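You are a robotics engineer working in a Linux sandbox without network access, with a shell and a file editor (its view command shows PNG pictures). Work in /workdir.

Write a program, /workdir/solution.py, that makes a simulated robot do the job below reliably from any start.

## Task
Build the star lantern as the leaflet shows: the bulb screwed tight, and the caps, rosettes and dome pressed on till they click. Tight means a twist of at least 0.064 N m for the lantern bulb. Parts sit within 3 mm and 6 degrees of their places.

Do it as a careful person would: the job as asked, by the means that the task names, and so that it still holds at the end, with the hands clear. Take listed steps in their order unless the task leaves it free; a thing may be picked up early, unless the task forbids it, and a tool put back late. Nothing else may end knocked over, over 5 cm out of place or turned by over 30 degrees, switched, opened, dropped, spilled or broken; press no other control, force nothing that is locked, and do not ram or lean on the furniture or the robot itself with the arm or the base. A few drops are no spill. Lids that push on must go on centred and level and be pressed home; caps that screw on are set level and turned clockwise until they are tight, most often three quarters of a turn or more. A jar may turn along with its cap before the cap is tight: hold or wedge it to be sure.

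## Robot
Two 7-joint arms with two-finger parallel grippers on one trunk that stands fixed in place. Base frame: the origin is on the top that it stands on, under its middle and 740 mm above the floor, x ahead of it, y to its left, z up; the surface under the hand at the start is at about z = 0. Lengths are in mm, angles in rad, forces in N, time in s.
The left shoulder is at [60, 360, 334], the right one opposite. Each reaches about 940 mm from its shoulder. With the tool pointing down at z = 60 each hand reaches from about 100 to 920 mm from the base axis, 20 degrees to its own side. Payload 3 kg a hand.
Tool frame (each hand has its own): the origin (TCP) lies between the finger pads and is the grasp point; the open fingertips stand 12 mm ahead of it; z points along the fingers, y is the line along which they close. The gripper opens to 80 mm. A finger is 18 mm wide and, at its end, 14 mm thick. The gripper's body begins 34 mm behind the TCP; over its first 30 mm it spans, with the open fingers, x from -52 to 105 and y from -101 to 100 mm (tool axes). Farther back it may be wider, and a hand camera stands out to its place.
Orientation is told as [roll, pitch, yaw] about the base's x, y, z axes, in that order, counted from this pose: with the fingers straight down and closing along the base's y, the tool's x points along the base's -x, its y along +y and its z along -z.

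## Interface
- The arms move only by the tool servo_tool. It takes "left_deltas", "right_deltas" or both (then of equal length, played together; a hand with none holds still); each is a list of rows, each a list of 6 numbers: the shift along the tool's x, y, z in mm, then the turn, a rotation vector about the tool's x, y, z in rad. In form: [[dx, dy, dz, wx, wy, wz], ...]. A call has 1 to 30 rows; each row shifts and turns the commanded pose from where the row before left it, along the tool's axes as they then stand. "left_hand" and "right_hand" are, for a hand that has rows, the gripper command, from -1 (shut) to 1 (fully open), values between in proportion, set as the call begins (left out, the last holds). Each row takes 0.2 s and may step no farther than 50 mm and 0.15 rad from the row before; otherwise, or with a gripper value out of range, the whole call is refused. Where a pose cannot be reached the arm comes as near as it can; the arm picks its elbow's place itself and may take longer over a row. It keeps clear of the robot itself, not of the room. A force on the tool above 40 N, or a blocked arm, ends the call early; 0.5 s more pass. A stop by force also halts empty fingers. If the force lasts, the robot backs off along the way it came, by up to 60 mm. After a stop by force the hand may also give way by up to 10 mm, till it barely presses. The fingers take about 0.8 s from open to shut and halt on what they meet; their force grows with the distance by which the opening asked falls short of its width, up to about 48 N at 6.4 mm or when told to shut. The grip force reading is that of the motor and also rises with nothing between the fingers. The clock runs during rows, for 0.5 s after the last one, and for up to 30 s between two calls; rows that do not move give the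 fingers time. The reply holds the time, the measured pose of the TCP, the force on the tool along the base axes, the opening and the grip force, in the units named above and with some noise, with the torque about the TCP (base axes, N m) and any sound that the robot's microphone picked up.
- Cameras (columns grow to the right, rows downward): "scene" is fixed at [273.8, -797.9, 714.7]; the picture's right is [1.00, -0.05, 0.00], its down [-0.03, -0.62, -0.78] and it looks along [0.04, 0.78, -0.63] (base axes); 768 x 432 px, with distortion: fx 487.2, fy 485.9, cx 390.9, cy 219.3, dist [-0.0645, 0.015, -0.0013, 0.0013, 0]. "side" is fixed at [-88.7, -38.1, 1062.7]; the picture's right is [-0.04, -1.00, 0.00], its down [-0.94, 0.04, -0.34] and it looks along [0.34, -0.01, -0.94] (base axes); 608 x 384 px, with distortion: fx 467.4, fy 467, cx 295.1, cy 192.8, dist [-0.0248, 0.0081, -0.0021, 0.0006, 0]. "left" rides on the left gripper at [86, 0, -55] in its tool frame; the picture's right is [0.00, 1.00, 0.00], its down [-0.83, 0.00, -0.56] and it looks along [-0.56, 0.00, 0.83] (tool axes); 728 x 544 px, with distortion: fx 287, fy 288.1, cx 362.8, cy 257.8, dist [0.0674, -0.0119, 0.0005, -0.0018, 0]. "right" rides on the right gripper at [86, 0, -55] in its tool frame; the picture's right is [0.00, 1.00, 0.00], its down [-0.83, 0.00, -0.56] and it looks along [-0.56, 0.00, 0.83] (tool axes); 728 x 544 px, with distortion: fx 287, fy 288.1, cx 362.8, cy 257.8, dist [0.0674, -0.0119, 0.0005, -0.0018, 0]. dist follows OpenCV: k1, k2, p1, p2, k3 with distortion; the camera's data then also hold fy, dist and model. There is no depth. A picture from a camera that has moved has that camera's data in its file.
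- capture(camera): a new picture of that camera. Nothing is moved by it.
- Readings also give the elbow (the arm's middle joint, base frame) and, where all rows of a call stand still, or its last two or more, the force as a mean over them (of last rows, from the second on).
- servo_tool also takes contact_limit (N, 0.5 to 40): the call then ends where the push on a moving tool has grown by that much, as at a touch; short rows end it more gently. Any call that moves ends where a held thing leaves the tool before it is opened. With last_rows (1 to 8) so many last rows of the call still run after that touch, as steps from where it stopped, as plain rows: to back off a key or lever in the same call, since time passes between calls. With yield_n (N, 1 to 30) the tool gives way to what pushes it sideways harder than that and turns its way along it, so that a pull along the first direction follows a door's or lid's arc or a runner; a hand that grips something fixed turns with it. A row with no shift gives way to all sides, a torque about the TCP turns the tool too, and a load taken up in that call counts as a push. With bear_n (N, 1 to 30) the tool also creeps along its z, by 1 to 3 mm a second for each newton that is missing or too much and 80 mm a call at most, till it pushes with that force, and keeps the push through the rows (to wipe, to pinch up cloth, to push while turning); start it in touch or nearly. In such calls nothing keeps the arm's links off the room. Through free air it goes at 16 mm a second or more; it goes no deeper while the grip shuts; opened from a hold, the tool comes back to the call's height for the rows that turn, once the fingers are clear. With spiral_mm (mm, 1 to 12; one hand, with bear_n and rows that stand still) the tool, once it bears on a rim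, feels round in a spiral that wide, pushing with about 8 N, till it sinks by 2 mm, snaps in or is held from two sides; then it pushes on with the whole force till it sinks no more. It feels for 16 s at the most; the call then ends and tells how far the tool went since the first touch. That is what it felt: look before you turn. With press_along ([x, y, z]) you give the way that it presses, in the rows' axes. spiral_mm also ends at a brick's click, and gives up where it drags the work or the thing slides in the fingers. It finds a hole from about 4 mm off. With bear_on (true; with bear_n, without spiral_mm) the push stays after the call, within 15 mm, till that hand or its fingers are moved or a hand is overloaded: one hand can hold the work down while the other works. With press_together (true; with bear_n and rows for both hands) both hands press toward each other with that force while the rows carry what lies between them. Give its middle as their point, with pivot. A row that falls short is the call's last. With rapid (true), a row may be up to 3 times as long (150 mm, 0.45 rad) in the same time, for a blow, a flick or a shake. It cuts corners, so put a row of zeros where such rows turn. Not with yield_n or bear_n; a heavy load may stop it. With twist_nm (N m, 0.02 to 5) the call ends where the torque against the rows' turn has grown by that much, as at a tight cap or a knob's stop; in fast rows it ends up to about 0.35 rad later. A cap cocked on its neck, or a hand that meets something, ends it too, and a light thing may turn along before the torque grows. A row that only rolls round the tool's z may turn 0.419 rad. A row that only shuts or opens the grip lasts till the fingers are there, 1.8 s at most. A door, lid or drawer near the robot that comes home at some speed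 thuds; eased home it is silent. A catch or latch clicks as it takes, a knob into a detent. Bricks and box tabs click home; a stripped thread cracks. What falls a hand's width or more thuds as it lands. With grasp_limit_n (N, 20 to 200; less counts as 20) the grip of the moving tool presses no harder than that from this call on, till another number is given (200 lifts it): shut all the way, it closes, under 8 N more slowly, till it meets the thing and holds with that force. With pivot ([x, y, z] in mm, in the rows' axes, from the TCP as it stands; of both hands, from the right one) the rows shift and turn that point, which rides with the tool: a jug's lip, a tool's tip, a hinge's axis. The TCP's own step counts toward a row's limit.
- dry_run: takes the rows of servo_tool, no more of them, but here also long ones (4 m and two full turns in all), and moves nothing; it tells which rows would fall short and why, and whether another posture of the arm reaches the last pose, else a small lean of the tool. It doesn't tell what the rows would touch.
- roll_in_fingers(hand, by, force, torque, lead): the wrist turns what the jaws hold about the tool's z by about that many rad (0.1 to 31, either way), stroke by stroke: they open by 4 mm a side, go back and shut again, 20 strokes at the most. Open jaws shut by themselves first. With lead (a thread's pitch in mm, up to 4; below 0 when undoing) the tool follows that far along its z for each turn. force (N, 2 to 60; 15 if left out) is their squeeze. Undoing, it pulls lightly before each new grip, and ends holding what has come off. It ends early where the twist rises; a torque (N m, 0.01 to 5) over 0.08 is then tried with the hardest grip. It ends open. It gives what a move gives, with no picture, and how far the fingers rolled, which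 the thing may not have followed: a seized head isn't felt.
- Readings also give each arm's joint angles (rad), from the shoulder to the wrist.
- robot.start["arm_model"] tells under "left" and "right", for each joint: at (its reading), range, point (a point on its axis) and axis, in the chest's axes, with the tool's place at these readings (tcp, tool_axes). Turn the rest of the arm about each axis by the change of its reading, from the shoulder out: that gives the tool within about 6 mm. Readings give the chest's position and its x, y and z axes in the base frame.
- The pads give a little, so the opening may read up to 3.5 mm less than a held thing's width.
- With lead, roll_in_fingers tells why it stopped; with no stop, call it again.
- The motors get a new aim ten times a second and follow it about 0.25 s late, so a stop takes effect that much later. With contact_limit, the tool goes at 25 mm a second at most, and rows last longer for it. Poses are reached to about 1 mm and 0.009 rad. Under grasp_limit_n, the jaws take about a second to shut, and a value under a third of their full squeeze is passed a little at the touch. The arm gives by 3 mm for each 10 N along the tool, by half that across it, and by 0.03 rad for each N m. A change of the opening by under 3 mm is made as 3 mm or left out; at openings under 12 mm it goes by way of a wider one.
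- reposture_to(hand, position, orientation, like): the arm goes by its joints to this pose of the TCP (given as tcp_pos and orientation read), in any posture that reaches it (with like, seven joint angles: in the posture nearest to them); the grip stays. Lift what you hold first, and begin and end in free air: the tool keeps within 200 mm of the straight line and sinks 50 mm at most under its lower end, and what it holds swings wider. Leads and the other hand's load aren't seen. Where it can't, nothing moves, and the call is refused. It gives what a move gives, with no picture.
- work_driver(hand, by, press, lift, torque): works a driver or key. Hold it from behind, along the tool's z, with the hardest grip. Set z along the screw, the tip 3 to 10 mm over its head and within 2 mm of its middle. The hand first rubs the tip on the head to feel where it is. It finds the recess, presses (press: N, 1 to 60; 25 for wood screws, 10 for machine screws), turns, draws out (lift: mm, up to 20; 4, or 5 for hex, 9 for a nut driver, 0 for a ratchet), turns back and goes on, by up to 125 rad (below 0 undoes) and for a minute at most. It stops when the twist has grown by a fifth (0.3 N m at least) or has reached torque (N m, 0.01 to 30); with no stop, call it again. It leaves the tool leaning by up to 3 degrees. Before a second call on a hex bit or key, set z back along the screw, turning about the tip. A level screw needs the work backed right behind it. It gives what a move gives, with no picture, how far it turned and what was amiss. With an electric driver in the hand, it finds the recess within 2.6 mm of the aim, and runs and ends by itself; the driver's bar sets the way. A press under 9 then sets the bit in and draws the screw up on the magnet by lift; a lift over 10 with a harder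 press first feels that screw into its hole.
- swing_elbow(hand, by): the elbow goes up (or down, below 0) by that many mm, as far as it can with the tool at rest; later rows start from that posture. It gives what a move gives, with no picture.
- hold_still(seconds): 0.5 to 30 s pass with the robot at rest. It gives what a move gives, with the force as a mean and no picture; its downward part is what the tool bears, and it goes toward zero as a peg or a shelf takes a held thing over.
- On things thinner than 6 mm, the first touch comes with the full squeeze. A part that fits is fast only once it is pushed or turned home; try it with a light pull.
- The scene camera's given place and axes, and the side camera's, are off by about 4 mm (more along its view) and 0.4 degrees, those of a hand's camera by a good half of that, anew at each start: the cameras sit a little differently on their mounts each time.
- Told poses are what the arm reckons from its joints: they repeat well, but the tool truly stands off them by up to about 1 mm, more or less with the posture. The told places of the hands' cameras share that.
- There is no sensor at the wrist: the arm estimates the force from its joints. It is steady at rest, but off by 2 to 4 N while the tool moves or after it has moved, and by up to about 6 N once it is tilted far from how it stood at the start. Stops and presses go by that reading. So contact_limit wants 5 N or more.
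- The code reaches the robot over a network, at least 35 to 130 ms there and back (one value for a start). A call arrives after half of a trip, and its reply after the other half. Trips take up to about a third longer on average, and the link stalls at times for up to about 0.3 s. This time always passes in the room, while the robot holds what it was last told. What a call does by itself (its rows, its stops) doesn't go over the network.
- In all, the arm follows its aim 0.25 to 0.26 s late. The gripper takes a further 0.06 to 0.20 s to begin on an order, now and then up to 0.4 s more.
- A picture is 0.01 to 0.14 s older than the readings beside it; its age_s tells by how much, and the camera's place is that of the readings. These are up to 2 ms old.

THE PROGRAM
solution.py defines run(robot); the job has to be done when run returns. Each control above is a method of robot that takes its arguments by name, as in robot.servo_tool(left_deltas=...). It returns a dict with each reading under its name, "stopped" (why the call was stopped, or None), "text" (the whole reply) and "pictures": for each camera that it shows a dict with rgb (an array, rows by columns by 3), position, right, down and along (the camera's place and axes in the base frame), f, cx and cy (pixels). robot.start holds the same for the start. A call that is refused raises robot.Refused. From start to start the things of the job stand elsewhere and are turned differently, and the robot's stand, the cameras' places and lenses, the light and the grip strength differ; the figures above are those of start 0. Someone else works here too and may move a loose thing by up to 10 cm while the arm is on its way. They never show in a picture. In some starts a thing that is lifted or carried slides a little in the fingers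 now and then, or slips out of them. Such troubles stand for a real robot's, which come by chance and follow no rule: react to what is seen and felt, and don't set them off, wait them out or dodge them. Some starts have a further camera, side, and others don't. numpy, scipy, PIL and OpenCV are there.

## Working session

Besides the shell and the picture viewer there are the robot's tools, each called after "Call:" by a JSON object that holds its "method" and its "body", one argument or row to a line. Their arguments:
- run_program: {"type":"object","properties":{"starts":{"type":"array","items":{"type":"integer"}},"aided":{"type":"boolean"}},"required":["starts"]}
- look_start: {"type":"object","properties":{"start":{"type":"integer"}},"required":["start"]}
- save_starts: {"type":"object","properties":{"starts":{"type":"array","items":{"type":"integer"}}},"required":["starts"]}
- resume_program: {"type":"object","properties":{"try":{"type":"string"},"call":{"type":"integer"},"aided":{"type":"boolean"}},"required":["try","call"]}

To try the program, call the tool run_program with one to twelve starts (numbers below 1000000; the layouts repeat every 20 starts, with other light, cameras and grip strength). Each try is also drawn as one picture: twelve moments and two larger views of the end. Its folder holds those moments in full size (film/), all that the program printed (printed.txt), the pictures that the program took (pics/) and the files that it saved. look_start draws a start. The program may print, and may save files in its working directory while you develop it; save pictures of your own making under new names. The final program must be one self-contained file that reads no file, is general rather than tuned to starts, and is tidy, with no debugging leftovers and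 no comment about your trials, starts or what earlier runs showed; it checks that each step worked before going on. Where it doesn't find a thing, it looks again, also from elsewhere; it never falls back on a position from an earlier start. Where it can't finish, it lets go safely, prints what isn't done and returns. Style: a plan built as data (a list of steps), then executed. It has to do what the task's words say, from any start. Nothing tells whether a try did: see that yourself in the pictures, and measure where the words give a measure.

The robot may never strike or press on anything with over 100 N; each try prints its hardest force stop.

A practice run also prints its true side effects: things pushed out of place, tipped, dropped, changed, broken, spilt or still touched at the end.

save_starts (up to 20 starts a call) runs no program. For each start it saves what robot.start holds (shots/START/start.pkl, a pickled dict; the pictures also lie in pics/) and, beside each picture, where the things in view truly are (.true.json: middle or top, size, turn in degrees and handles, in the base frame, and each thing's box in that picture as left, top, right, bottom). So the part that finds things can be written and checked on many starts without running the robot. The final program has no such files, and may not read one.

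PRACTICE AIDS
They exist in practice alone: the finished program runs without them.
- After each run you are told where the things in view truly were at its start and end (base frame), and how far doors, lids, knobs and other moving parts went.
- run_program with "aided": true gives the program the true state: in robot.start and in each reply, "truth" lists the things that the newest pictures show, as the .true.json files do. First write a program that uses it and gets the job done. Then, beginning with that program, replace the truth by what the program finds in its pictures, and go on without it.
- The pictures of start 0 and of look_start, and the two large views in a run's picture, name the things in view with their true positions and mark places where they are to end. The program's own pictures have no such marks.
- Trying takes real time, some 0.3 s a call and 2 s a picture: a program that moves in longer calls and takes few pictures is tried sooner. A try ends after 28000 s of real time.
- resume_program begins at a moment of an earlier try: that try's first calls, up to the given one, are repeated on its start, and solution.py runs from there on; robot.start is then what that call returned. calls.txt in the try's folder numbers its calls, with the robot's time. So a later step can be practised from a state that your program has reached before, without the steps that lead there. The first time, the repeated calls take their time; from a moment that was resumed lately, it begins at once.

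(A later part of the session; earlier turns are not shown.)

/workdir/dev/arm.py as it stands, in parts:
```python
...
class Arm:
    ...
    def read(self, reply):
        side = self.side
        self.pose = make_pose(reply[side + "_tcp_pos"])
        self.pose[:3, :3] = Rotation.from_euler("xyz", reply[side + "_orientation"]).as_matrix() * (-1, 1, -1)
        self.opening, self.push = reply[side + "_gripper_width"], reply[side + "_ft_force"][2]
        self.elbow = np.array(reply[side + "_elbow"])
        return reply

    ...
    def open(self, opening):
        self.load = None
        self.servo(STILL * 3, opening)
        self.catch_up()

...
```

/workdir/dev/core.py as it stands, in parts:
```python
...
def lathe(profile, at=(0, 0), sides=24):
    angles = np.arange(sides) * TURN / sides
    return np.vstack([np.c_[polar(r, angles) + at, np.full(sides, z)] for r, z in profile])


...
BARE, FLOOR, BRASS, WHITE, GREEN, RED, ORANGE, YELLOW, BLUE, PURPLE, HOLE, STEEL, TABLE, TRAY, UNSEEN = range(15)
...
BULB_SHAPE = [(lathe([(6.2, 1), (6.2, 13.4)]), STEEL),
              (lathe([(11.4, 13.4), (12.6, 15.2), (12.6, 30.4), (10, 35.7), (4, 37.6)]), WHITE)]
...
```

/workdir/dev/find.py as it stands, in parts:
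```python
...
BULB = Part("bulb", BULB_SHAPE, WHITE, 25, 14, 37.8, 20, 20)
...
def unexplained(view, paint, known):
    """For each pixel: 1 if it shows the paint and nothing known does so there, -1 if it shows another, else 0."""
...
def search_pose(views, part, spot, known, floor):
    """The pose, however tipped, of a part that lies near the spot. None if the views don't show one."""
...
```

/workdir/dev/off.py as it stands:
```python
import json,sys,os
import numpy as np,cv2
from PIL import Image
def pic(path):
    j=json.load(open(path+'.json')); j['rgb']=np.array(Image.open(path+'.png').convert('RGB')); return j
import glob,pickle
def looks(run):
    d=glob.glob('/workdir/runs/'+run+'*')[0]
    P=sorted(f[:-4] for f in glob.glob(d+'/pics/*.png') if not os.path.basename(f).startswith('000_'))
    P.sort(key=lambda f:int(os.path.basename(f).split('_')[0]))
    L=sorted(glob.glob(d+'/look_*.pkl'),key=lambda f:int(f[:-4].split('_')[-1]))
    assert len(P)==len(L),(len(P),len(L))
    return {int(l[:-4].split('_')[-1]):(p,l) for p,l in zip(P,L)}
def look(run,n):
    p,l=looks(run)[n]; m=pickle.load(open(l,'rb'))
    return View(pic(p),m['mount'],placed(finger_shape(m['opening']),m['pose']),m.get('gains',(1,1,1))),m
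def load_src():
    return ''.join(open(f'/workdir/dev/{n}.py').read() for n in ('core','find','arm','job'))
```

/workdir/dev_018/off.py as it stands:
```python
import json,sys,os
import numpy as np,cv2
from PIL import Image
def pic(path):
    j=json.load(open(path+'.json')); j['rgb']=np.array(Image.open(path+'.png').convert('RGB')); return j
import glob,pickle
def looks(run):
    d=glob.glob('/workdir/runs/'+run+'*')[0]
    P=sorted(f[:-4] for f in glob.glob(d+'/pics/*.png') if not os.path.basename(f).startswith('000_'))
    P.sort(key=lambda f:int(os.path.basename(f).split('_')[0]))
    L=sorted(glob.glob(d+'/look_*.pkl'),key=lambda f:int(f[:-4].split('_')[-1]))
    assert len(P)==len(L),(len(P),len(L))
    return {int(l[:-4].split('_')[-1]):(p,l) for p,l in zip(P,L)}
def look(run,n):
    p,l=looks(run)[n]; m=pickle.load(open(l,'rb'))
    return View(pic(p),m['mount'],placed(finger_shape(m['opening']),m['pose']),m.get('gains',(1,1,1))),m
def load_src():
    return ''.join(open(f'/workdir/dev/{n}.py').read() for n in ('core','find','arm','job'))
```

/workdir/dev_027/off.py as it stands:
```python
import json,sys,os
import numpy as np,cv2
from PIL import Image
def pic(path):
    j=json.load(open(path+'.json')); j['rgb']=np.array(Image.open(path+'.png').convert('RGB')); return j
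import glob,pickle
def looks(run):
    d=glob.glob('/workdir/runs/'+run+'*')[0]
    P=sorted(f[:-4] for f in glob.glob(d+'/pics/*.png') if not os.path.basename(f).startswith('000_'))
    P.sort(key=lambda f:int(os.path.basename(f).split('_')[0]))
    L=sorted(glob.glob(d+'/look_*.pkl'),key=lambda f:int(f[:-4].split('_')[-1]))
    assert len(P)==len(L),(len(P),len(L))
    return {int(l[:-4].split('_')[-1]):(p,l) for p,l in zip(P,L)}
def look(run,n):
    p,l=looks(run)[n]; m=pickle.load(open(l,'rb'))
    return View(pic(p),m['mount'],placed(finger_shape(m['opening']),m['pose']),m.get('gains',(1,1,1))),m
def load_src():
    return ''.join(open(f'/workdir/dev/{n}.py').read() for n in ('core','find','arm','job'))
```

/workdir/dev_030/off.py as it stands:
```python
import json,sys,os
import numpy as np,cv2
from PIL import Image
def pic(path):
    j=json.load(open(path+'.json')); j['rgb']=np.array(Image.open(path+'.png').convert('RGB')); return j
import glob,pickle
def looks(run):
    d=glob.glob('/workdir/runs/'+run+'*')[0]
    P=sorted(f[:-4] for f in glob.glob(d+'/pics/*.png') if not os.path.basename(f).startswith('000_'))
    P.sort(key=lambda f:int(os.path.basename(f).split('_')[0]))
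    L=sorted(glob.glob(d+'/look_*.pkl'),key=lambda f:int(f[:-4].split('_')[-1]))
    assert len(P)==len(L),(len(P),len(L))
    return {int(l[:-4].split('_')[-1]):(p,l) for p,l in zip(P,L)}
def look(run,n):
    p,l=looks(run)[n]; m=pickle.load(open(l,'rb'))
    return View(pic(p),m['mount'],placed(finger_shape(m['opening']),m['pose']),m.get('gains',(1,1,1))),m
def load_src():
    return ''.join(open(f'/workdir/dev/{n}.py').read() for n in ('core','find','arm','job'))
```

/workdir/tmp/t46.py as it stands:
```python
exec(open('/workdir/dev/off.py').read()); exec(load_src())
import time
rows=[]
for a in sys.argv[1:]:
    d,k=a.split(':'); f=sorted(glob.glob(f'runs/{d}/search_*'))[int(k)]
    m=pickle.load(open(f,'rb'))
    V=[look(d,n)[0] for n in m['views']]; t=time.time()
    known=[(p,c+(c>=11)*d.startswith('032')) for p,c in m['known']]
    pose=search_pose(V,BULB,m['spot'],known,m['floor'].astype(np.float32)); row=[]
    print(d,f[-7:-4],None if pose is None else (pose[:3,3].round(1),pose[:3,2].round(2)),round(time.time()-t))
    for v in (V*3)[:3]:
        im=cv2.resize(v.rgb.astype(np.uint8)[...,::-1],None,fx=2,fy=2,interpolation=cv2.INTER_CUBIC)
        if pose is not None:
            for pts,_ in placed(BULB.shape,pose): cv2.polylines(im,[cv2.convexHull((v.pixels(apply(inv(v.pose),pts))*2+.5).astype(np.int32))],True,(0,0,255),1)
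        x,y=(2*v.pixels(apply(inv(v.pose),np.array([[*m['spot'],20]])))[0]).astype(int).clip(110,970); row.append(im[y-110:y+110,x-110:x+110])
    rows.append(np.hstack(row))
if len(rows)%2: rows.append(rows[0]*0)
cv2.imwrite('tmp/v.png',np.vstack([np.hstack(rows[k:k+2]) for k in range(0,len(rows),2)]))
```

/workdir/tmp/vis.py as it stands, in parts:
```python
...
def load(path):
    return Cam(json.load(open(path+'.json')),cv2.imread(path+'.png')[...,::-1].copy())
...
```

Call:
{"method": "run_program", "body": {
  "starts": [2,4,5,6,7,12]
}}

```text
start 2: the program ran to its end; ended at 352 s after 173 calls; force stops 0; side effects: none; picture: runs/034_start2/film.png
truly, at the start (base frame, mm): lantern frame middle [341.0, 32.0, 22.0], turned -99.0 degrees; red star point middle [389.0, 271.0, 14.0], turned -82.0 degrees; yellow star point middle [219.0, 388.0, 14.0], turned -100.0 degrees; blue star point middle [392.0, 376.0, 14.0], turned -87.0 degrees; orange star point middle [225.0, 278.0, 14.0], turned -78.0 degrees; purple star point middle [305.0, 385.0, 14.0], turned -97.0 degrees; brass cap middle [253.0, -185.0, 13.0], turned -86.0 degrees; brass cap middle [205.0, -223.0, 13.0], turned -86.0 degrees; brass cap middle [255.0, -260.0, 13.0], turned -86.0 degrees; brass cap middle [210.0, -303.0, 13.0], turned -86.0 degrees; brass cap middle [262.0, -335.0, 13.0], turned -86.0 degrees; green rosette middle [388.0, -180.0, 14.0], turned -86.0 degrees; green rosette middle [394.0, -249.0, 14.0], turned -69.0 degrees; green rosette middle [318.0, -186.0, 14.0], turned -52.0 degrees; green rosette middle [320.0, -256.0, 14.0], turned -35.0 degrees; green rosette middle [327.0, -326.0, 14.0], turned -18.0 degrees
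truly, at the end (base frame, mm): lantern frame middle [341.0, 32.0, 22.0], turned -99.0 degrees; red star point middle [389.0, 271.0, 14.0], turned -82.0 degrees; yellow star point middle [219.0, 388.0, 14.0], turned -100.0 degrees; blue star point middle [392.0, 376.0, 14.0], turned -87.0 degrees; orange star point middle [225.0, 278.0, 14.0], turned -78.0 degrees; purple star point middle [305.0, 385.0, 14.0], turned -97.0 degrees; brass cap middle [253.0, -185.0, 13.0], turned -86.0 degrees; brass cap middle [205.0, -223.0, 13.0], turned -86.0 degrees; brass cap middle [255.0, -260.0, 13.0], turned -86.0 degrees; brass cap middle [210.0, -303.0, 13.0], turned -86.0 degrees; brass cap middle [262.0, -335.0, 13.0], turned -86.0 degrees; green rosette middle [388.0, -180.0, 14.0], turned -86.0 degrees; green rosette middle [394.0, -249.0, 14.0], turned -69.0 degrees; green rosette middle [318.0, -186.0, 14.0], turned -52.0 degrees; green rosette middle [320.0, -256.0, 14.0], turned -35.0 degrees; green rosette middle [327.0, -326.0, 14.0], turned -18.0 degrees
bulb: test drop at [333.  34.  88.]
bulb: the right hand didn't get where it was sent
Not done: bulb

start 4: the program ran to its end; ended at 363 s after 179 calls; force stops 0; side effects: none; picture: runs/034_start4/film.png
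truly, at the start (base frame, mm): lantern frame middle [293.0, -8.0, 22.0], turned -175.0 degrees; red star point middle [404.0, 254.0, 14.0], turned -84.0 degrees; yellow star point middle [238.0, 376.0, 14.0], turned -102.0 degrees; blue star point middle [411.0, 359.0, 14.0], turned -89.0 degrees; orange star point middle [241.0, 266.0, 14.0], turned -80.0 degrees; purple star point middle [324.0, 370.0, 14.0], turned -99.0 degrees; brass cap middle [285.0, -235.0, 13.0], turned -90.0 degrees; brass cap middle [235.0, -270.0, 13.0], turned -90.0 degrees; brass cap middle [282.0, -310.0, 13.0], turned -90.0 degrees; brass cap middle [235.0, -350.0, 13.0], turned -90.0 degrees; brass cap middle [285.0, -385.0, 13.0], turned -90.0 degrees; green rosette middle [420.0, -238.0, 14.0], turned -90.0 degrees; green rosette middle [422.0, -308.0, 14.0], turned -73.0 degrees; green rosette middle [350.0, -240.0, 14.0], turned -56.0 degrees; green rosette middle [348.0, -310.0, 14.0], turned -39.0 degrees; green rosette middle [350.0, -380.0, 14.0], turned -22.0 degrees
truly, at the end (base frame, mm): lantern frame middle [291.0, -8.0, 22.0], turned -175.0 degrees; red star point middle [404.0, 254.0, 14.0], turned -84.0 degrees; yellow star point middle [238.0, 376.0, 14.0], turned -102.0 degrees; blue star point middle [411.0, 359.0, 14.0], turned -89.0 degrees; orange star point middle [241.0, 266.0, 14.0], turned -80.0 degrees; purple star point middle [324.0, 370.0, 14.0], turned -99.0 degrees; brass cap middle [285.0, -235.0, 13.0], turned -90.0 degrees; brass cap middle [235.0, -270.0, 13.0], turned -90.0 degrees; brass cap middle [282.0, -310.0, 13.0], turned -90.0 degrees; brass cap middle [235.0, -350.0, 13.0], turned -90.0 degrees; brass cap middle [285.0, -385.0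, 13.0], turned -90.0 degrees; green rosette middle [420.0, -238.0, 14.0], turned -90.0 degrees; green rosette middle [422.0, -308.0, 14.0], turned -73.0 degrees; green rosette middle [350.0, -240.0, 14.0], turned -56.0 degrees; green rosette middle [348.0, -310.0, 14.0], turned -39.0 degrees; green rosette middle [350.0, -380.0, 14.0], turned -22.0 degrees
bulb: test drop at [291.   1.  76.]
bulb: the fingers met something beside the bulb
bulb: the right hand didn't get where it was sent
Not done: bulb

start 5: the program ran to its end; ended at 400 s after 190 calls; force stops 0; side effects: none; picture: runs/034_start5/film.png
truly, at the start (base frame, mm): lantern frame middle [310.0, -4.0, 22.0], turned -89.0 degrees; red star point middle [384.0, 241.0, 14.0], turned -93.0 degrees; yellow star point middle [239.0, 388.0, 14.0], turned -111.0 degrees; blue star point middle [407.0, 344.0, 14.0], turned -98.0 degrees; orange star point middle [224.0, 278.0, 14.0], turned -89.0 degrees; purple star point middle [322.0, 368.0, 14.0], turned -108.0 degrees; brass cap middle [256.0, -208.0, 13.0], turned -89.0 degrees; brass cap middle [206.0, -244.0, 13.0], turned -89.0 degrees; brass cap middle [254.0, -283.0, 13.0], turned -89.0 degrees; brass cap middle [208.0, -324.0, 13.0], turned -89.0 degrees; brass cap middle [259.0, -358.0, 13.0], turned -89.0 degrees; green rosette middle [391.0, -209.0, 14.0], turned -89.0 degrees; green rosette middle [394.0, -279.0, 14.0], turned -72.0 degrees; green rosette middle [321.0, -212.0, 14.0], turned -55.0 degrees; green rosette middle [320.0, -282.0, 14.0], turned -38.0 degrees; green rosette middle [323.0, -352.0, 14.0], turned -21.0 degrees
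truly, at the end (base frame, mm): lantern frame middle [310.0, -4.0, 22.0], turned -89.0 degrees; red star point middle [384.0, 241.0, 14.0], turned -93.0 degrees; yellow star point middle [239.0, 388.0, 14.0], turned -111.0 degrees; blue star point middle [407.0, 344.0, 14.0], turned -98.0 degrees; orange star point middle [224.0, 278.0, 14.0], turned -89.0 degrees; purple star point middle [322.0, 368.0, 14.0], turned -108.0 degrees; brass cap middle [256.0, -208.0, 13.0], turned -89.0 degrees; brass cap middle [206.0, -244.0, 13.0], turned -89.0 degrees; brass cap middle [254.0, -283.0, 13.0], turned -89.0 degrees; brass cap middle [208.0, -324.0, 13.0], turned -89.0 degrees; brass cap middle [259.0, -358.0, 13.0], turned -89.0 degrees; green rosette middle [391.0, -209.0, 14.0], turned -89.0 degrees; green rosette middle [394.0, -279.0, 14.0], turned -72.0 degrees; green rosette middle [321.0, -212.0, 14.0], turned -55.0 degrees; green rosette middle [320.0, -282.0, 14.0], turned -38.0 degrees; green rosette middle [323.0, -352.0, 14.0], turned -21.0 degrees
bulb: test drop at [312. -42.  88.]
Not done: bulb

start 6: the program ran to its end; ended at 294 s after 116 calls; force stops 0; side effects: none; picture: runs/034_start6/film.png
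truly, at the start (base frame, mm): lantern frame middle [307.0, -35.0, 22.0], turned -85.0 degrees; red star point middle [395.0, 244.0, 14.0], turned -86.0 degrees; yellow star point middle [232.0, 371.0, 14.0], turned -104.0 degrees; blue star point middle [404.0, 349.0, 14.0], turned -91.0 degrees; orange star point middle [231.0, 261.0, 14.0], turned -82.0 degrees; purple star point middle [317.0, 362.0, 14.0], turned -101.0 degrees; brass cap middle [275.0, -239.0, 13.0], turned -90.0 degrees; brass cap middle [225.0, -274.0, 13.0], turned -90.0 degrees; brass cap middle [273.0, -314.0, 13.0], turned -90.0 degrees; brass cap middle [226.0, -354.0, 13.0], turned -90.0 degrees; brass cap middle [276.0, -389.0, 13.0], turned -90.0 degrees; green rosette middle [410.0, -241.0, 14.0], turned -90.0 degrees; green rosette middle [413.0, -311.0, 14.0], turned -73.0 degrees; green rosette middle [340.0, -243.0, 14.0], turned -56.0 degrees; green rosette middle [339.0, -313.0, 14.0], turned -39.0 degrees; green rosette middle [341.0, -383.0, 14.0], turned -22.0 degrees
truly, at the end (base frame, mm): lantern frame middle [306.0, -37.0, 22.0], turned -86.0 degrees; red star point middle [395.0, 244.0, 14.0], turned -86.0 degrees; yellow star point middle [232.0, 371.0, 14.0], turned -104.0 degrees; blue star point middle [404.0, 349.0, 14.0], turned -91.0 degrees; orange star point middle [231.0, 261.0, 14.0], turned -82.0 degrees; purple star point middle [317.0, 362.0, 14.0], turned -101.0 degrees; brass cap middle [275.0, -239.0, 13.0], turned -90.0 degrees; brass cap middle [225.0, -274.0, 13.0], turned -90.0 degrees; brass cap middle [273.0, -314.0, 13.0], turned -90.0 degrees; brass cap middle [226.0, -354.0, 13.0], turned -90.0 degrees; brass cap middle [276.0, -389.0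, 13.0], turned -90.0 degrees; green rosette middle [411.0, -241.0, 14.0], turned -90.0 degrees; green rosette middle [413.0, -311.0, 14.0], turned -73.0 degrees; green rosette middle [340.0, -244.0, 14.0], turned -56.0 degrees; green rosette middle [339.0, -313.0, 14.0], turned -39.0 degrees; green rosette middle [341.0, -383.0, 14.0], turned -22.0 degrees
bulb: test drop at [ 343. -173.   88.]
The lantern is built.

start 7: the program ran to its end; ended at 398 s after 192 calls; force stops 0; side effects: none; picture: runs/034_start7/film.png
truly, at the start (base frame, mm): lantern frame middle [316.0, -27.0, 22.0], turned -92.0 degrees; red star point middle [412.0, 254.0, 14.0], turned -78.0 degrees; yellow star point middle [233.0, 357.0, 14.0], turned -96.0 degrees; blue star point middle [407.0, 358.0, 14.0], turned -83.0 degrees; orange star point middle [248.0, 248.0, 14.0], turned -74.0 degrees; purple star point middle [319.0, 360.0, 14.0], turned -93.0 degrees; brass cap middle [274.0, -224.0, 13.0], turned -92.0 degrees; brass cap middle [223.0, -257.0, 13.0], turned -92.0 degrees; brass cap middle [268.0, -299.0, 13.0], turned -92.0 degrees; brass cap middle [220.0, -337.0, 13.0], turned -92.0 degrees; brass cap middle [268.0, -374.0, 13.0], turned -92.0 degrees; green rosette middle [409.0, -232.0, 14.0], turned -92.0 degrees; green rosette middle [408.0, -302.0, 14.0], turned -75.0 degrees; green rosette middle [339.0, -232.0, 14.0], turned -58.0 degrees; green rosette middle [334.0, -302.0, 14.0], turned -41.0 degrees; green rosette middle [334.0, -372.0, 14.0], turned -24.0 degrees
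truly, at the end (base frame, mm): lantern frame middle [316.0, -27.0, 22.0], turned -92.0 degrees; red star point middle [412.0, 254.0, 14.0], turned -78.0 degrees; yellow star point middle [233.0, 357.0, 14.0], turned -96.0 degrees; blue star point middle [407.0, 358.0, 14.0], turned -83.0 degrees; orange star point middle [248.0, 248.0, 14.0], turned -74.0 degrees; purple star point middle [319.0, 360.0, 14.0], turned -93.0 degrees; brass cap middle [274.0, -224.0, 13.0], turned -92.0 degrees; brass cap middle [223.0, -257.0, 13.0], turned -92.0 degrees; brass cap middle [268.0, -299.0, 13.0], turned -92.0 degrees; brass cap middle [220.0, -337.0, 13.0], turned -92.0 degrees; brass cap middle [268.0, -374.0, 13.0], turned -92.0 degrees; green rosette middle [409.0, -232.0, 14.0], turned -92.0 degrees; green rosette middle [408.0, -302.0, 14.0], turned -75.0 degrees; green rosette middle [339.0, -232.0, 14.0], turned -58.0 degrees; green rosette middle [334.0, -302.0, 14.0], turned -41.0 degrees; green rosette middle [334.0, -372.0, 14.0], turned -24.0 degrees
bulb: test drop at [305. -26.  88.]
Not done: bulb

start 12: the program ran to its end; ended at 272 s after 96 calls; force stops 0; side effects: none; picture: runs/034_start12/film.png
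truly, at the start (base frame, mm): lantern frame middle [326.0, -13.0, 22.0], turned -99.0 degrees; red star point middle [414.0, 252.0, 14.0], turned -78.0 degrees; yellow star point middle [236.0, 356.0, 14.0], turned -96.0 degrees; blue star point middle [409.0, 357.0, 14.0], turned -83.0 degrees; orange star point middle [250.0, 247.0, 14.0], turned -74.0 degrees; purple star point middle [321.0, 359.0, 14.0], turned -93.0 degrees; brass cap middle [275.0, -231.0, 13.0], turned -92.0 degrees; brass cap middle [225.0, -264.0, 13.0], turned -92.0 degrees; brass cap middle [270.0, -306.0, 13.0], turned -92.0 degrees; brass cap middle [222.0, -344.0, 13.0], turned -92.0 degrees; brass cap middle [271.0, -381.0, 13.0], turned -92.0 degrees; green rosette middle [410.0, -237.0, 14.0], turned -92.0 degrees; green rosette middle [410.0, -307.0, 14.0], turned -75.0 degrees; green rosette middle [340.0, -237.0, 14.0], turned -58.0 degrees; green rosette middle [336.0, -307.0, 14.0], turned -41.0 degrees; green rosette middle [336.0, -377.0, 14.0], turned -24.0 degrees
truly, at the end (base frame, mm): lantern frame middle [326.0, -14.0, 22.0], turned -99.0 degrees; red star point middle [414.0, 252.0, 14.0], turned -78.0 degrees; yellow star point middle [236.0, 356.0, 14.0], turned -96.0 degrees; blue star point middle [409.0, 357.0, 14.0], turned -83.0 degrees; orange star point middle [250.0, 247.0, 14.0], turned -74.0 degrees; purple star point middle [321.0, 359.0, 14.0], turned -93.0 degrees; brass cap middle [275.0, -231.0, 13.0], turned -92.0 degrees; brass cap middle [225.0, -264.0, 13.0], turned -92.0 degrees; brass cap middle [270.0, -305.0, 13.0], turned -92.0 degrees; brass cap middle [222.0, -344.0, 13.0], turned -92.0 degrees; brass cap middle [271.0, -381.0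, 13.0], turned -92.0 degrees; green rosette middle [410.0, -237.0, 14.0], turned -92.0 degrees; green rosette middle [410.0, -307.0, 14.0], turned -75.0 degrees; green rosette middle [340.0, -237.0, 14.0], turned -58.0 degrees; green rosette middle [336.0, -307.0, 14.0], turned -41.0 degrees; green rosette middle [336.0, -377.0, 14.0], turned -24.0 degrees
bulb: test drop at [315. -11.  77.]
bulb: the fingers met something beside the bulb
The lantern is built.
```

```bash
cd /workdir && for s in 2 4 5 6 7 12; do echo == $s; grep -n "SETBACK\|< find_stray\|< pinches\|> set_down\|> pick\|> screw" runs/034_start$s/log.txt | cut -c1-150 | head -30; done
```

```text
== 2
27:> pick bulb
53:< find_stray [355.45 13.9 28.59] tilt 62 cpu10.3
56:< pinches 391 2.3 [359.46 2.57 41.22 1.91 -0.42] w25; 2.4 [358.97 3.96 43.27 1.91 -0.21] w25; cpu3.6
62:> set_down
65:! SETBACK set_down the right hand didn't get where it was sent
66:! SETBACK rescue the right hand didn't get where it was sent
73:> set_down
89:< find_stray [503.69 -350.44 20.36] tilt 157 cpu7.7
92:< pinches 5699 2.9 [504.24 -354.85 15.54 1.69 -0.21] w25; 3.0 [503.76 -350.97 16.37 1.69 -0.21] w25; cpu3.9
98:> set_down
113:< find_stray [563.2 -395.65 12.23] tilt 87 cpu7.2
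116:< pinches 4621 1.1 [549.13 -393.87 15.81 -0.13 -0.21] w25; 1.2 [553.01 -394.36 16.64 -0.13 -0.21] w25; cpu3.8
122:> set_down
137:< find_stray [466.57 -394.35 12.42] tilt 82 cpu8.6
140:< pinches 3562 1.1 [458.3 -393.68 17.81 -0.08 -0.21] w25; 1.2 [460.32 -393.84 18.49 -0.08 -0.21] w25; cpu4.5
146:> set_down
161:< find_stray [372.7 -446.05 12.45] tilt 83 cpu8.6
164:< pinches 4626 1.3 [359.88 -442.24 13.66 -0.29 -0.] w25; 1.4 [363.72 -443.38 13.66 -0.29 -0.] w25; cpu4.4
170:> set_down
== 4
27:> pick bulb
54:< find_stray [326.72 280.13 54.42] tilt 10 cpu10.1
57:< pinches 8537 0.6 [326.72 280.13 54.42 1.49 -0.] w25; 0.6 [326.39 276.15 58.42 1.49 -0.] w25; cpu6.2
61:! SETBACK rescue the fingers met something beside the bulb
73:< find_stray [287.33 0.94 40.91] tilt 44 cpu7.5
76:< pinches 5362 0.9 [288.36 0.81 44.77 -0.12 0.26] w25; 0.9 [292.2 0.34 43.74 -0.12 0.26] w25; cpu3.7
82:> set_down
97:< find_stray [445.07 -94.81 12.85] tilt 81 cpu7.3
100:< pinches 1351 0.8 [446.03 -94.18 16.49 0.58 -0.42] w25; 0.8 [443.7 -95.69 16.5 0.58 -0.42] w25; cpu3.5
106:> set_down
121:< find_stray [391.52 -489.81 12.51] tilt 81 cpu7.4
124:< pinches 4477 0.9 [385.06 -485.65 14.96 -0.57 -0.21] w25; 0.9 [379.69 -482.19 17.1 -0.57 -0.21] w25; cpu3.9
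130:> set_down
145:< find_stray [349.67 -556.75 12.46] tilt 81 cpu8.6
148:< pinches 5188 0.8 [347.5 -554.77 16.74 -0.74 -0.42] w25; 0.8 [348.47 -555.66 16.12 -0.74 -0.42] w25; cpu4.5
151:! SETBACK rescue the right hand didn't get where it was sent
164:< find_stray [349.4 -556.74 12.62] tilt 82 cpu8.5
167:< pinches 5170 0.8 [347.23 -554.73 16.8 -0.75 -0.42] w25; 0.8 [348.21 -555.63 16.27 -0.75 -0.42] w25; cpu4.4
173:> set_down
== 5
27:> pick bulb
53:< find_stray [327.4 -83.71 29.59] tilt 100 cpu10.2
56:< pinches 1444 3.0 [326.27 -80.38 35.88 1.9 -0.21] w25; 3.2 [327.32 -83.46 36.73 1.9 -0.21] w25; cpu5.5
62:> set_down
77:< find_stray [619.6 -390.94 12.4] tilt 82 cpu7.2
80:< pinches 3905 1.2 [628.73 -390.95 16.1 -0. 0.77] w25; 1.2 [624.46 -390.95 17.44 -0. 0.77] w25; cpu3.9
86:> set_down
102:< find_stray [611.53 -455.26 12.6] tilt 77 cpu7.1
105:< pinches 4633 1.0 [620.61 -456.2 16.3 -0.1 0.77] w25; 1.0 [616.37 -455.76 17.64 -0.1 0.77] w25; cpu3.5
111:> set_down
126:< find_stray [623.05 -534.52 12.52] tilt 79 cpu7.4
129:< pinches 4862 1.1 [631.6 -537.71 16.22 -0.36 0.77] w25; 1.1 [629.04 -536.76 17.1 -0.36 0.77] w25; cpu4.3
135:> set_down
150:< find_stray [644.18 -464.96 12.51] tilt 78 cpu8.5
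153:< pinches 4598 1.1 [650.41 -466.33 17.17 -0.22 0.77] w25; 1.1 [648.93 -466.01 17.54 -0.22 0.77] w25; cpu4.4
159:> set_down
174:< find_stray [626.44 -407.72 12.6] tilt 76 cpu8.6
177:< pinches 4238 0.9 [631.27 -408.33 17.64 -0.13 0.77] w25; 1.0 [632.7 -408.51 17.6 -0.13 0.77] w25; cpu4.3
183:> set_down
== 6
27:> pick bulb
53:< find_stray [350.66 -209.87 19.65] tilt 51 cpu9.9
56:< pinches 1082 1.2 [353.13 -201.89 29.5 1.27 0.26] w25; 1.2 [352.39 -204.28 31.1 1.27 0.52] w25; cpu5.2
62:> set_down
77:< find_stray [437.84 -140.94 17.93] tilt 4 cpu7.2
84:> pick bulb
107:> screw bulb
== 7
27:> pick bulb
53:< find_stray [301.87 -56.71 30.94] tilt 81 cpu10.0
56:< pinches 837 1.7 [294.91 -54.54 42.07 -0.3 -0.21] w25; 1.7 [290.88 -53.27 42.7 -0.3 -0.21] w25; cpu3.7
62:> set_down
77:< find_stray [342.65 -491.58 12.43] tilt 82 cpu7.4
80:< pinches 4799 1.3 [331.23 -484.63 13.67 -0.55 -0.] w25; 1.4 [334.65 -486.71 13.67 -0.55 -0.] w25; cpu3.8
86:> set_down
102:< find_stray [365.2 -562.34 12.58] tilt 79 cpu7.0
105:< pinches 5259 0.8 [358.27 -559.03 15.03 -0.45 -0.21] w25; 0.8 [360.14 -559.92 16.06 -0.45 -0.42] w25; cpu3.6
111:> set_down
127:< find_stray [378.04 -484.16 12.58] tilt 81 cpu7.9
130:< pinches 4606 0.9 [370.83 -481.54 15.04 -0.35 -0.21] w25; 0.9 [368.48 -480.69 17.92 -0.35 -0.21] w25; cpu4.1
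136:> set_down
152:< find_stray [325.63 -542.55 12.5] tilt 83 cpu8.6
155:< pinches 5042 1.3 [314.26 -535.49 13.6 -0.56 -0.] w25; 1.5 [314.26 -535.49 17.6 -0.56 -0.] w25; cpu4.5
161:> set_down
176:< find_stray [361.58 -477.8 12.56] tilt 80 cpu8.4
179:< pinches 4505 1.1 [349. -473.47 14.23 -0.33 -0.] w25; 1.2 [352.78 -474.77 14.23 -0.33 -0.] w25; cpu4.3
185:> set_down
== 12
27:> pick bulb
54:< find_stray [326.67 243.21 55.] tilt 9 cpu10.1
57:< pinches 8933 0.9 [326.67 243.21 59. -0.28 -0.] w25; 0.9 [326.67 243.21 55. -0.28 -0.] w25; cpu6.3
61:! SETBACK rescue the fingers met something beside the bulb
73:< find_stray [317.21 -10.95 39.65] tilt 3 cpu7.8
74:> screw bulb
```

```bash
cd /workdir && sed -n 76,135p runs/034_start5/log.txt | sed 's/ E\[.*J\[[^]]*\]//' | cut -c1-200
```

```text
SEARCH bulb [625.77 -390.47] True true None
< find_stray [619.6 -390.94 12.4] tilt 82 cpu7.2
> rescue bulb
> pinches bulb
< pinches 3905 1.2 [628.73 -390.95 16.1 -0. 0.77] w25; 1.2 [624.46 -390.95 17.44 -0. 0.77] w25; cpu3.9
. #82 157.5 r [647.1 -390.7 77. 0. 0.76] w32.0 g0.2 F[1.8 -2.7 0.3] 
. #83 159.9 r [647.8 -391.1 35.8 -0. 0.77] w32.0 g0.1 F[1.2 -0.6 1.6] 
. #84 162.9 r [629.4 -390.6 15.9 -0. 0.77] w32.0 g0.1 F[1.8 -2.5 1.2] 
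. #85 165.3 r [629.3 -390.6 15.8 -0. 0.77] w23.7 g23.2 F[1.7 -2.5 1.5] 
. #86 166.8 r [628.9 -390.6 45.9 -0. 0.77] w23.7 g23.1 F[1.1 -2.5 0.9] 
> set_down
. #88 170.2 r [590.3 -459.6 92. -0.19 -0.42] w23.7 g23.1 F[0.6 -0.3 -1.1] 
. #89 172.7 r [589.6 -459.7 49.6 -0.19 -0.42] w23.7 g23.3 F[0.3 -1.2 0.6] 
. #90 176.1 r [590.4 -460. 27.7 -0.19 -0.42] w23.7 g24.3 F[0.6 -1.8 5.3] 
. #91 177.9 r [590.4 -460. 27.7 -0.19 -0.42] w35.6 g0.1 F[-0.3 -0.9 1.1] 
. #92 179.5 r [589.7 -460. 57. -0.19 -0.42] w35.6 g0.0 F[0.3 -2.3 -1.1] 
. #93 180.5 r [590.1 -460.1 59.6 -0.19 -0.42] w35.6 g0.0 F[0.1 -1.6 -0.9] 
> find_stray bulb
. #95 183.5 r [638.8 -469.7 170.4 -0.19 0.6] w80.0 g0.1 F[0.9 -1.7 0.8] 
~ #96 fit_frame [300.81 -4.27 0. 0. 0. 0.94] d[0. -0. 0. 0. 0. 0.] n0 s0.00
~ #96 fit_frame [779.4 -122.52 0.4 -0.02 0.01 8.08] d[4.42 6.93 0.4 -0.02 0.01 -0.03] n3 s0.02
. #98 188.0 r [616.6 -456.3 124.6 -1.67 0.] w80.0 g0.0 F[0.6 -0.5 0.9] 
. #101 194.3 r [616.3 -456.2 123.6 1.33 0.] w80.0 g0.1 F[1.3 -1.9 -1.] 
. #104 198.2 r [616.7 -456.4 124. -0.17 -0.] w80.0 g0.1 F[0. -1.7 -0.4] 
~ #105 fit_frame [300.81 -4.27 0. 0. 0. 0.94] d[0. -0. 0. 0. 0. 0.] n0 s0.00
SEARCH bulb [616.85 -455.95] True true None
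< find_stray [611.53 -455.26 12.6] tilt 77 cpu7.1
> rescue bulb
> pinches bulb
< pinches 4633 1.0 [620.61 -456.2 16.3 -0.1 0.77] w25; 1.0 [616.37 -455.76 17.64 -0.1 0.77] w25; cpu3.5
. #107 210.6 r [639.5 -457.6 77. -0.11 0.77] w32.0 g0.0 F[1.4 -2.3 1.] 
. #108 213.1 r [639.7 -458.2 36. -0.11 0.77] w32.0 g0.1 F[2.3 -2. 0.4] 
. #109 216.3 r [621.1 -456.1 16.6 -0.11 0.77] w32.0 g0.1 F[3.4 -2.1 1.1] 
. #110 218.9 r [621.2 -456.5 16.7 -0.1 0.77] w23.9 g23.2 F[3. -1.6 0.7] 
. #111 220.3 r [620.8 -456.4 46.9 -0.1 0.77] w23.9 g23.2 F[1.6 -2.2 0.9] 
> set_down
. #113 223.7 r [609.8 -530.2 91.1 -0.3 -0.42] w23.9 g23.2 F[0.5 0.6 0.6] 
. #114 226.2 r [610.2 -529.7 49.1 -0.3 -0.42] w23.9 g23.3 F[2. -0.8 -0.2] 
. #115 229.3 r [609.7 -530.1 28.6 -0.3 -0.42] w23.9 g23.5 F[0.6 -1.5 1.2] stopped in row 13 (right hand): TOUCH
. #116 230.7 r [609.7 -530.1 28.5 -0.3 -0.42] w36.1 g0.2 F[0.8 -1.6 0.9] 
. #117 232.3 r [609.4 -529.7 60.2 -0.3 -0.42] w36.1 g0.1 F[0.3 -2.1 -0.8] 
> find_stray bulb
. #119 235.3 r [657.4 -545. 170.3 -0.3 0.6] w80.0 g0.1 F[2. -1.1 0.8] 
~ #120 fit_frame [300.81 -4.27 0. 0. 0. 0.94] d[0. -0. 0. 0. 0. 0.] n0 s0.00
~ #120 fit_frame [725.03 -309.13 -0.05 -0.01 0.04 6.65] d[3.18 2.71 -0.05 -0.01 0.04 3.61] n10 s0.01
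. #122 239.8 r [628.5 -535.9 123.8 -1.8 0.] w80.0 g0.0 F[0. -1.8 0.3] 
. #125 246.1 r [628.3 -536.6 124. 1.2 -0.] w80.0 g0.1 F[1.1 -0.7 -0.2] 
. #128 250.0 r [628.5 -536.4 124.2 -0.3 -0.] w80.0 g0.1 F[1.2 -2.1 0.2] 
~ #129 fit_frame [300.81 -4.27 0. 0. 0. 0.94] d[0. -0. 0. 0. 0. 0.] n0 s0.00
SEARCH bulb [628.51 -536.19] True true None
< find_stray [623.05 -534.52 12.52] tilt 79 cpu7.4
> rescue bulb
> pinches bulb
< pinches 4862 1.1 [631.6 -537.71 16.22 -0.36 0.77] w25; 1.1 [629.04 -536.76 17.1 -0.36 0.77] w25; cpu4.3
. #131 263.5 r [649.1 -544.4 76.6 -0.35 0.77] w32.0 g0.1 F[0.6 -0.9 0.] 
. #132 266.0 r [649.6 -544.5 36.5 -0.35 0.77] w32.0 g0.0 F[2.1 -0.7 1.1] 
. #133 269.2 r [632.5 -537.5 16. -0.35 0.77] w32.0 g0.0 F[2.3 -2.3 1.6] 
. #134 271.8 r [632.4 -537.6 15.9 -0.36 0.77] w23.9 g24.1 F[2.3 -2.1 1.2] 
. #135 273.2 r [632.2 -537.9 45.6 -0.36 0.77] w23.9 g22.7 F[0.6 -1.9 -1.1] 
> set_down
```

```bash
cd /workdir && cat > tmp/t47.py <<'E'
exec(open('/workdir/dev/off.py').read()); exec(load_src())
from multiprocessing import Pool
cases=['034_start5:1','034_start5:3','034_start7:2','034_start2:3','034_start4:3','033_start12:2','033_start6:2','033_start2:2']
def one(a):
    c,(r,z0,r0)=a
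    d,k=c.split(':'); f=sorted(glob.glob(f'runs/{d}/search_*'))[int(k)]
    m=pickle.load(open(f,'rb')); V=[look(d,n)[0] for n in m['views']]
    B=BULB._replace(shape=[(lathe([(r0,z0),(r,z0+2),(r,13.4)]),STEEL),BULB_SHAPE[1]])
    pose=search_pose(V,B,m['spot'],m['known'],m['floor'].astype(np.float32))
    return round(np.degrees(np.arccos(pose[2,2])))
cv2.setNumThreads(1)
with Pool(2) as p:
    for cfg in eval(sys.argv[1]):
        print(cfg,p.map(one,[(c,cfg) for c in cases]),flush=True)
E
python3 tmp/t47.py "[(6.2,1,6.2),(5.7,2,5.7),(6.2,3,6.2),(5.2,2,5.2),(6,2,4.5)]"; python3 tmp/t46.py 034_start5:1 034_start7:2 034_start6:1 034_start2:1 && python3 -c "
import cv2;im=cv2.imread('/workdir/tmp/v.png');cv2.imwrite('/workdir/tmp/v.png',cv2.resize(im,None,fx=1.3,fy=1.3))"
```

```text
(6.2, 1, 6.2) [81, 78, 79, 81, 82, 76, 87, 83]
(5.7, 2, 5.7) [83, 80, 81, 82, 85, 79, 87, 82]
(6.2, 3, 6.2) [82, 78, 82, 83, 84, 80, 87, 85]
(5.2, 2, 5.2) [83, 83, 82, 82, 85, 80, 88, 86]
(6, 2, 4.5) [82, 80, 85, 83, 85, 80, 87, 84]
034_start5 080 (array([ 600.9, -390.9,    9.7]), array([ 0.99, -0.  ,  0.14])) 8
034_start7 105 (array([ 381.9, -570.3,    8.9]), array([-0.88,  0.42,  0.2 ])) 8
034_start6 081 (array([ 438.9, -140.4,   -0.9]), array([-0.05, -0.03,  1.  ])) 7
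034_start2 088 (array([ 502.8, -343.3,   37.8]), array([ 0.05, -0.38, -0.92])) 8
```

View /workdir/tmp/v.png

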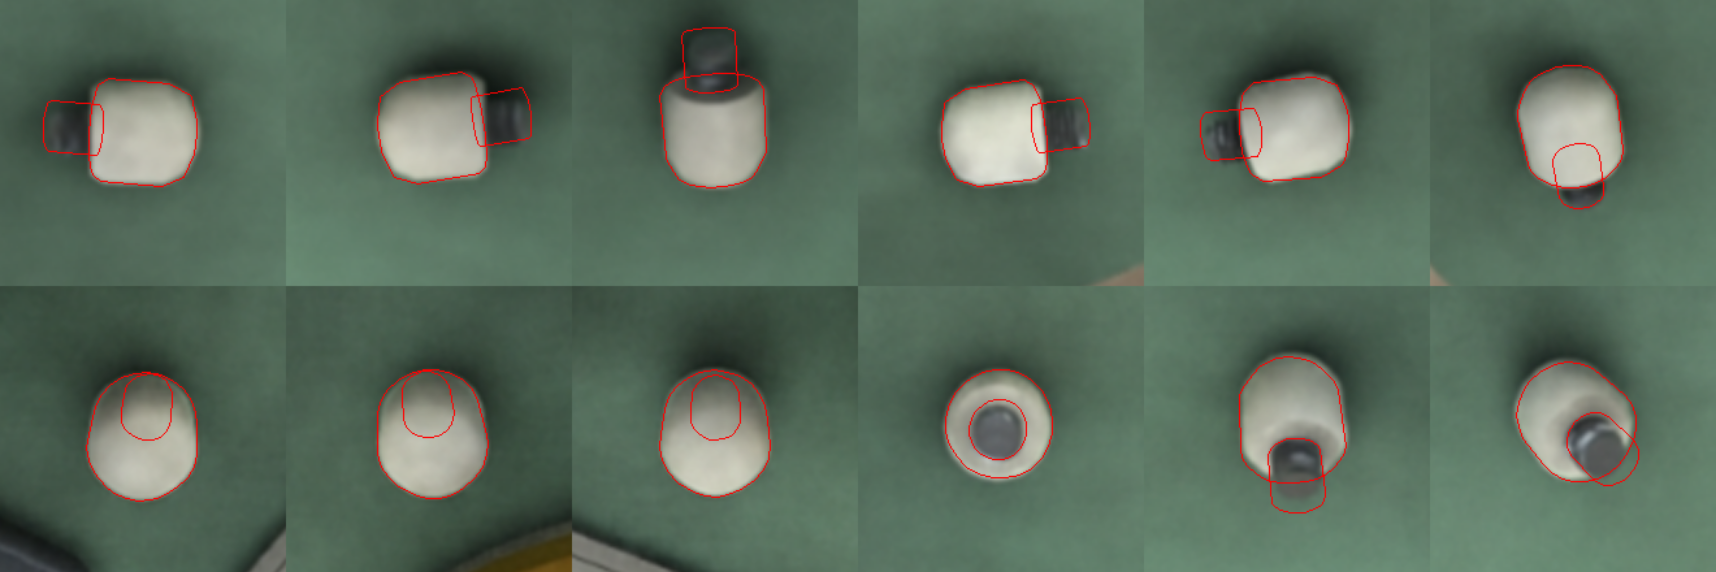

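```bash
cd /workdir && sed -n 42,62p runs/034_start12/log.txt | sed 's/ E\[.*J\[[^]]*\]//' | cut -c1-160; cat > tmp/t48.py <<'E'
exec(open('/workdir/dev/off.py').read()); exec(load_src())
ims=[]
for d in ('034_start12','034_start4','033_start3'):
    m=pickle.load(open(sorted(glob.glob(f'runs/{d}/search_*'))[0],'rb')); L=sorted(looks(d)); k=L.index(m['views'][0])
    row=[]
    for n in L[k-2:k]:
        v=look(d,n)[0]; u=unexplained(v,WHITE,m['known']); im=v.rgb.astype(np.uint8)[...,::-1].copy(); im[u>0]=(0,0,255)
        row.append(im)
    ims.append(np.hstack(row))
cv2.imwrite('tmp/v.png',cv2.resize(np.vstack(ims),None,fx=.85,fy=.85))
E
python3 tmp/t48.py
```

```text
DROP [314.73 -11.28 77.05 0.8 0.]
. #43 59.9 r [314.6 -11.3 76.6 0.8 -0.] w48.1 g0.0 F[0.4 -0.3 0.6] 
. #44 61.6 r [314.5 -11. 136.8 0.8 0.] w48.1 g0.0 F[1.3 -1.2 -2.1] 
> find_stray bulb
. #46 63.9 r [344.1 29.3 169.9 0.94 0.6] w80.1 g0.1 F[0.3 -0.4 0.7] 
. #47 65.6 r [343.9 29.6 169.7 0.94 0.6] w80.1 g0.1 F[0.3 0.1 0.1] right hand out of reach, approached as far as the arm can: row 1
~ #48 fit_frame [316.51 -10.47 -0.26 0.07 0.24 -8.12] d[1.34 0.61 -0.26 0.05 0.24 -0.01] n1133 s0.94
. #50 69.7 r [340.8 221.1 123.2 -0.38 0.] w80.1 g0.1 F[0.7 0. 0.8] 
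. #53 75.9 r [341.2 220.8 124.2 2.62 0.] w80.1 g0.1 F[0.7 1.6 -0.7] 
. #56 79.6 r [341. 221.3 124.5 1.12 0.] w80.1 g0.1 F[2.1 1.4 0.8] 
~ #57 fit_frame [318.54 -10.74 0.08 0. -0.01 -7.74] d[2.04 0.02 0.08 0. -0.01 0.38] n55 s0.92
SEARCH bulb [341.28 221.33] True true None
< find_stray [326.67 243.21 55.] tilt 9 cpu10.1
> rescue bulb
> pinches bulb
< pinches 8933 0.9 [326.67 243.21 59. -0.28 -0.] w25; 0.9 [326.67 243.21 55. -0.28 -0.] w25; cpu6.3
. #59 100.7 r [326.1 243.1 90.4 -0.28 0.] w32.0 g0.1 F[1.5 0.6 0.5] 
. #60 101.7 r [326.3 243. 90.6 -0.28 0.] w32.0 g0.0 F[1.4 0.6 0.4] 
. #61 104.6 r [326.9 243. 70.2 -0.28 -0.] w32.0 g0.1 F[-1.2 2.1 -0.8] stopped in row 12 (right hand): TOUCH
! SETBACK rescue the fingers met something beside the bulb
. #62 106.0 r [326.7 242.9 69.8 -0.28 -0.] w42.9 g0.0 F[-1. 2.4 -1.3] 
```

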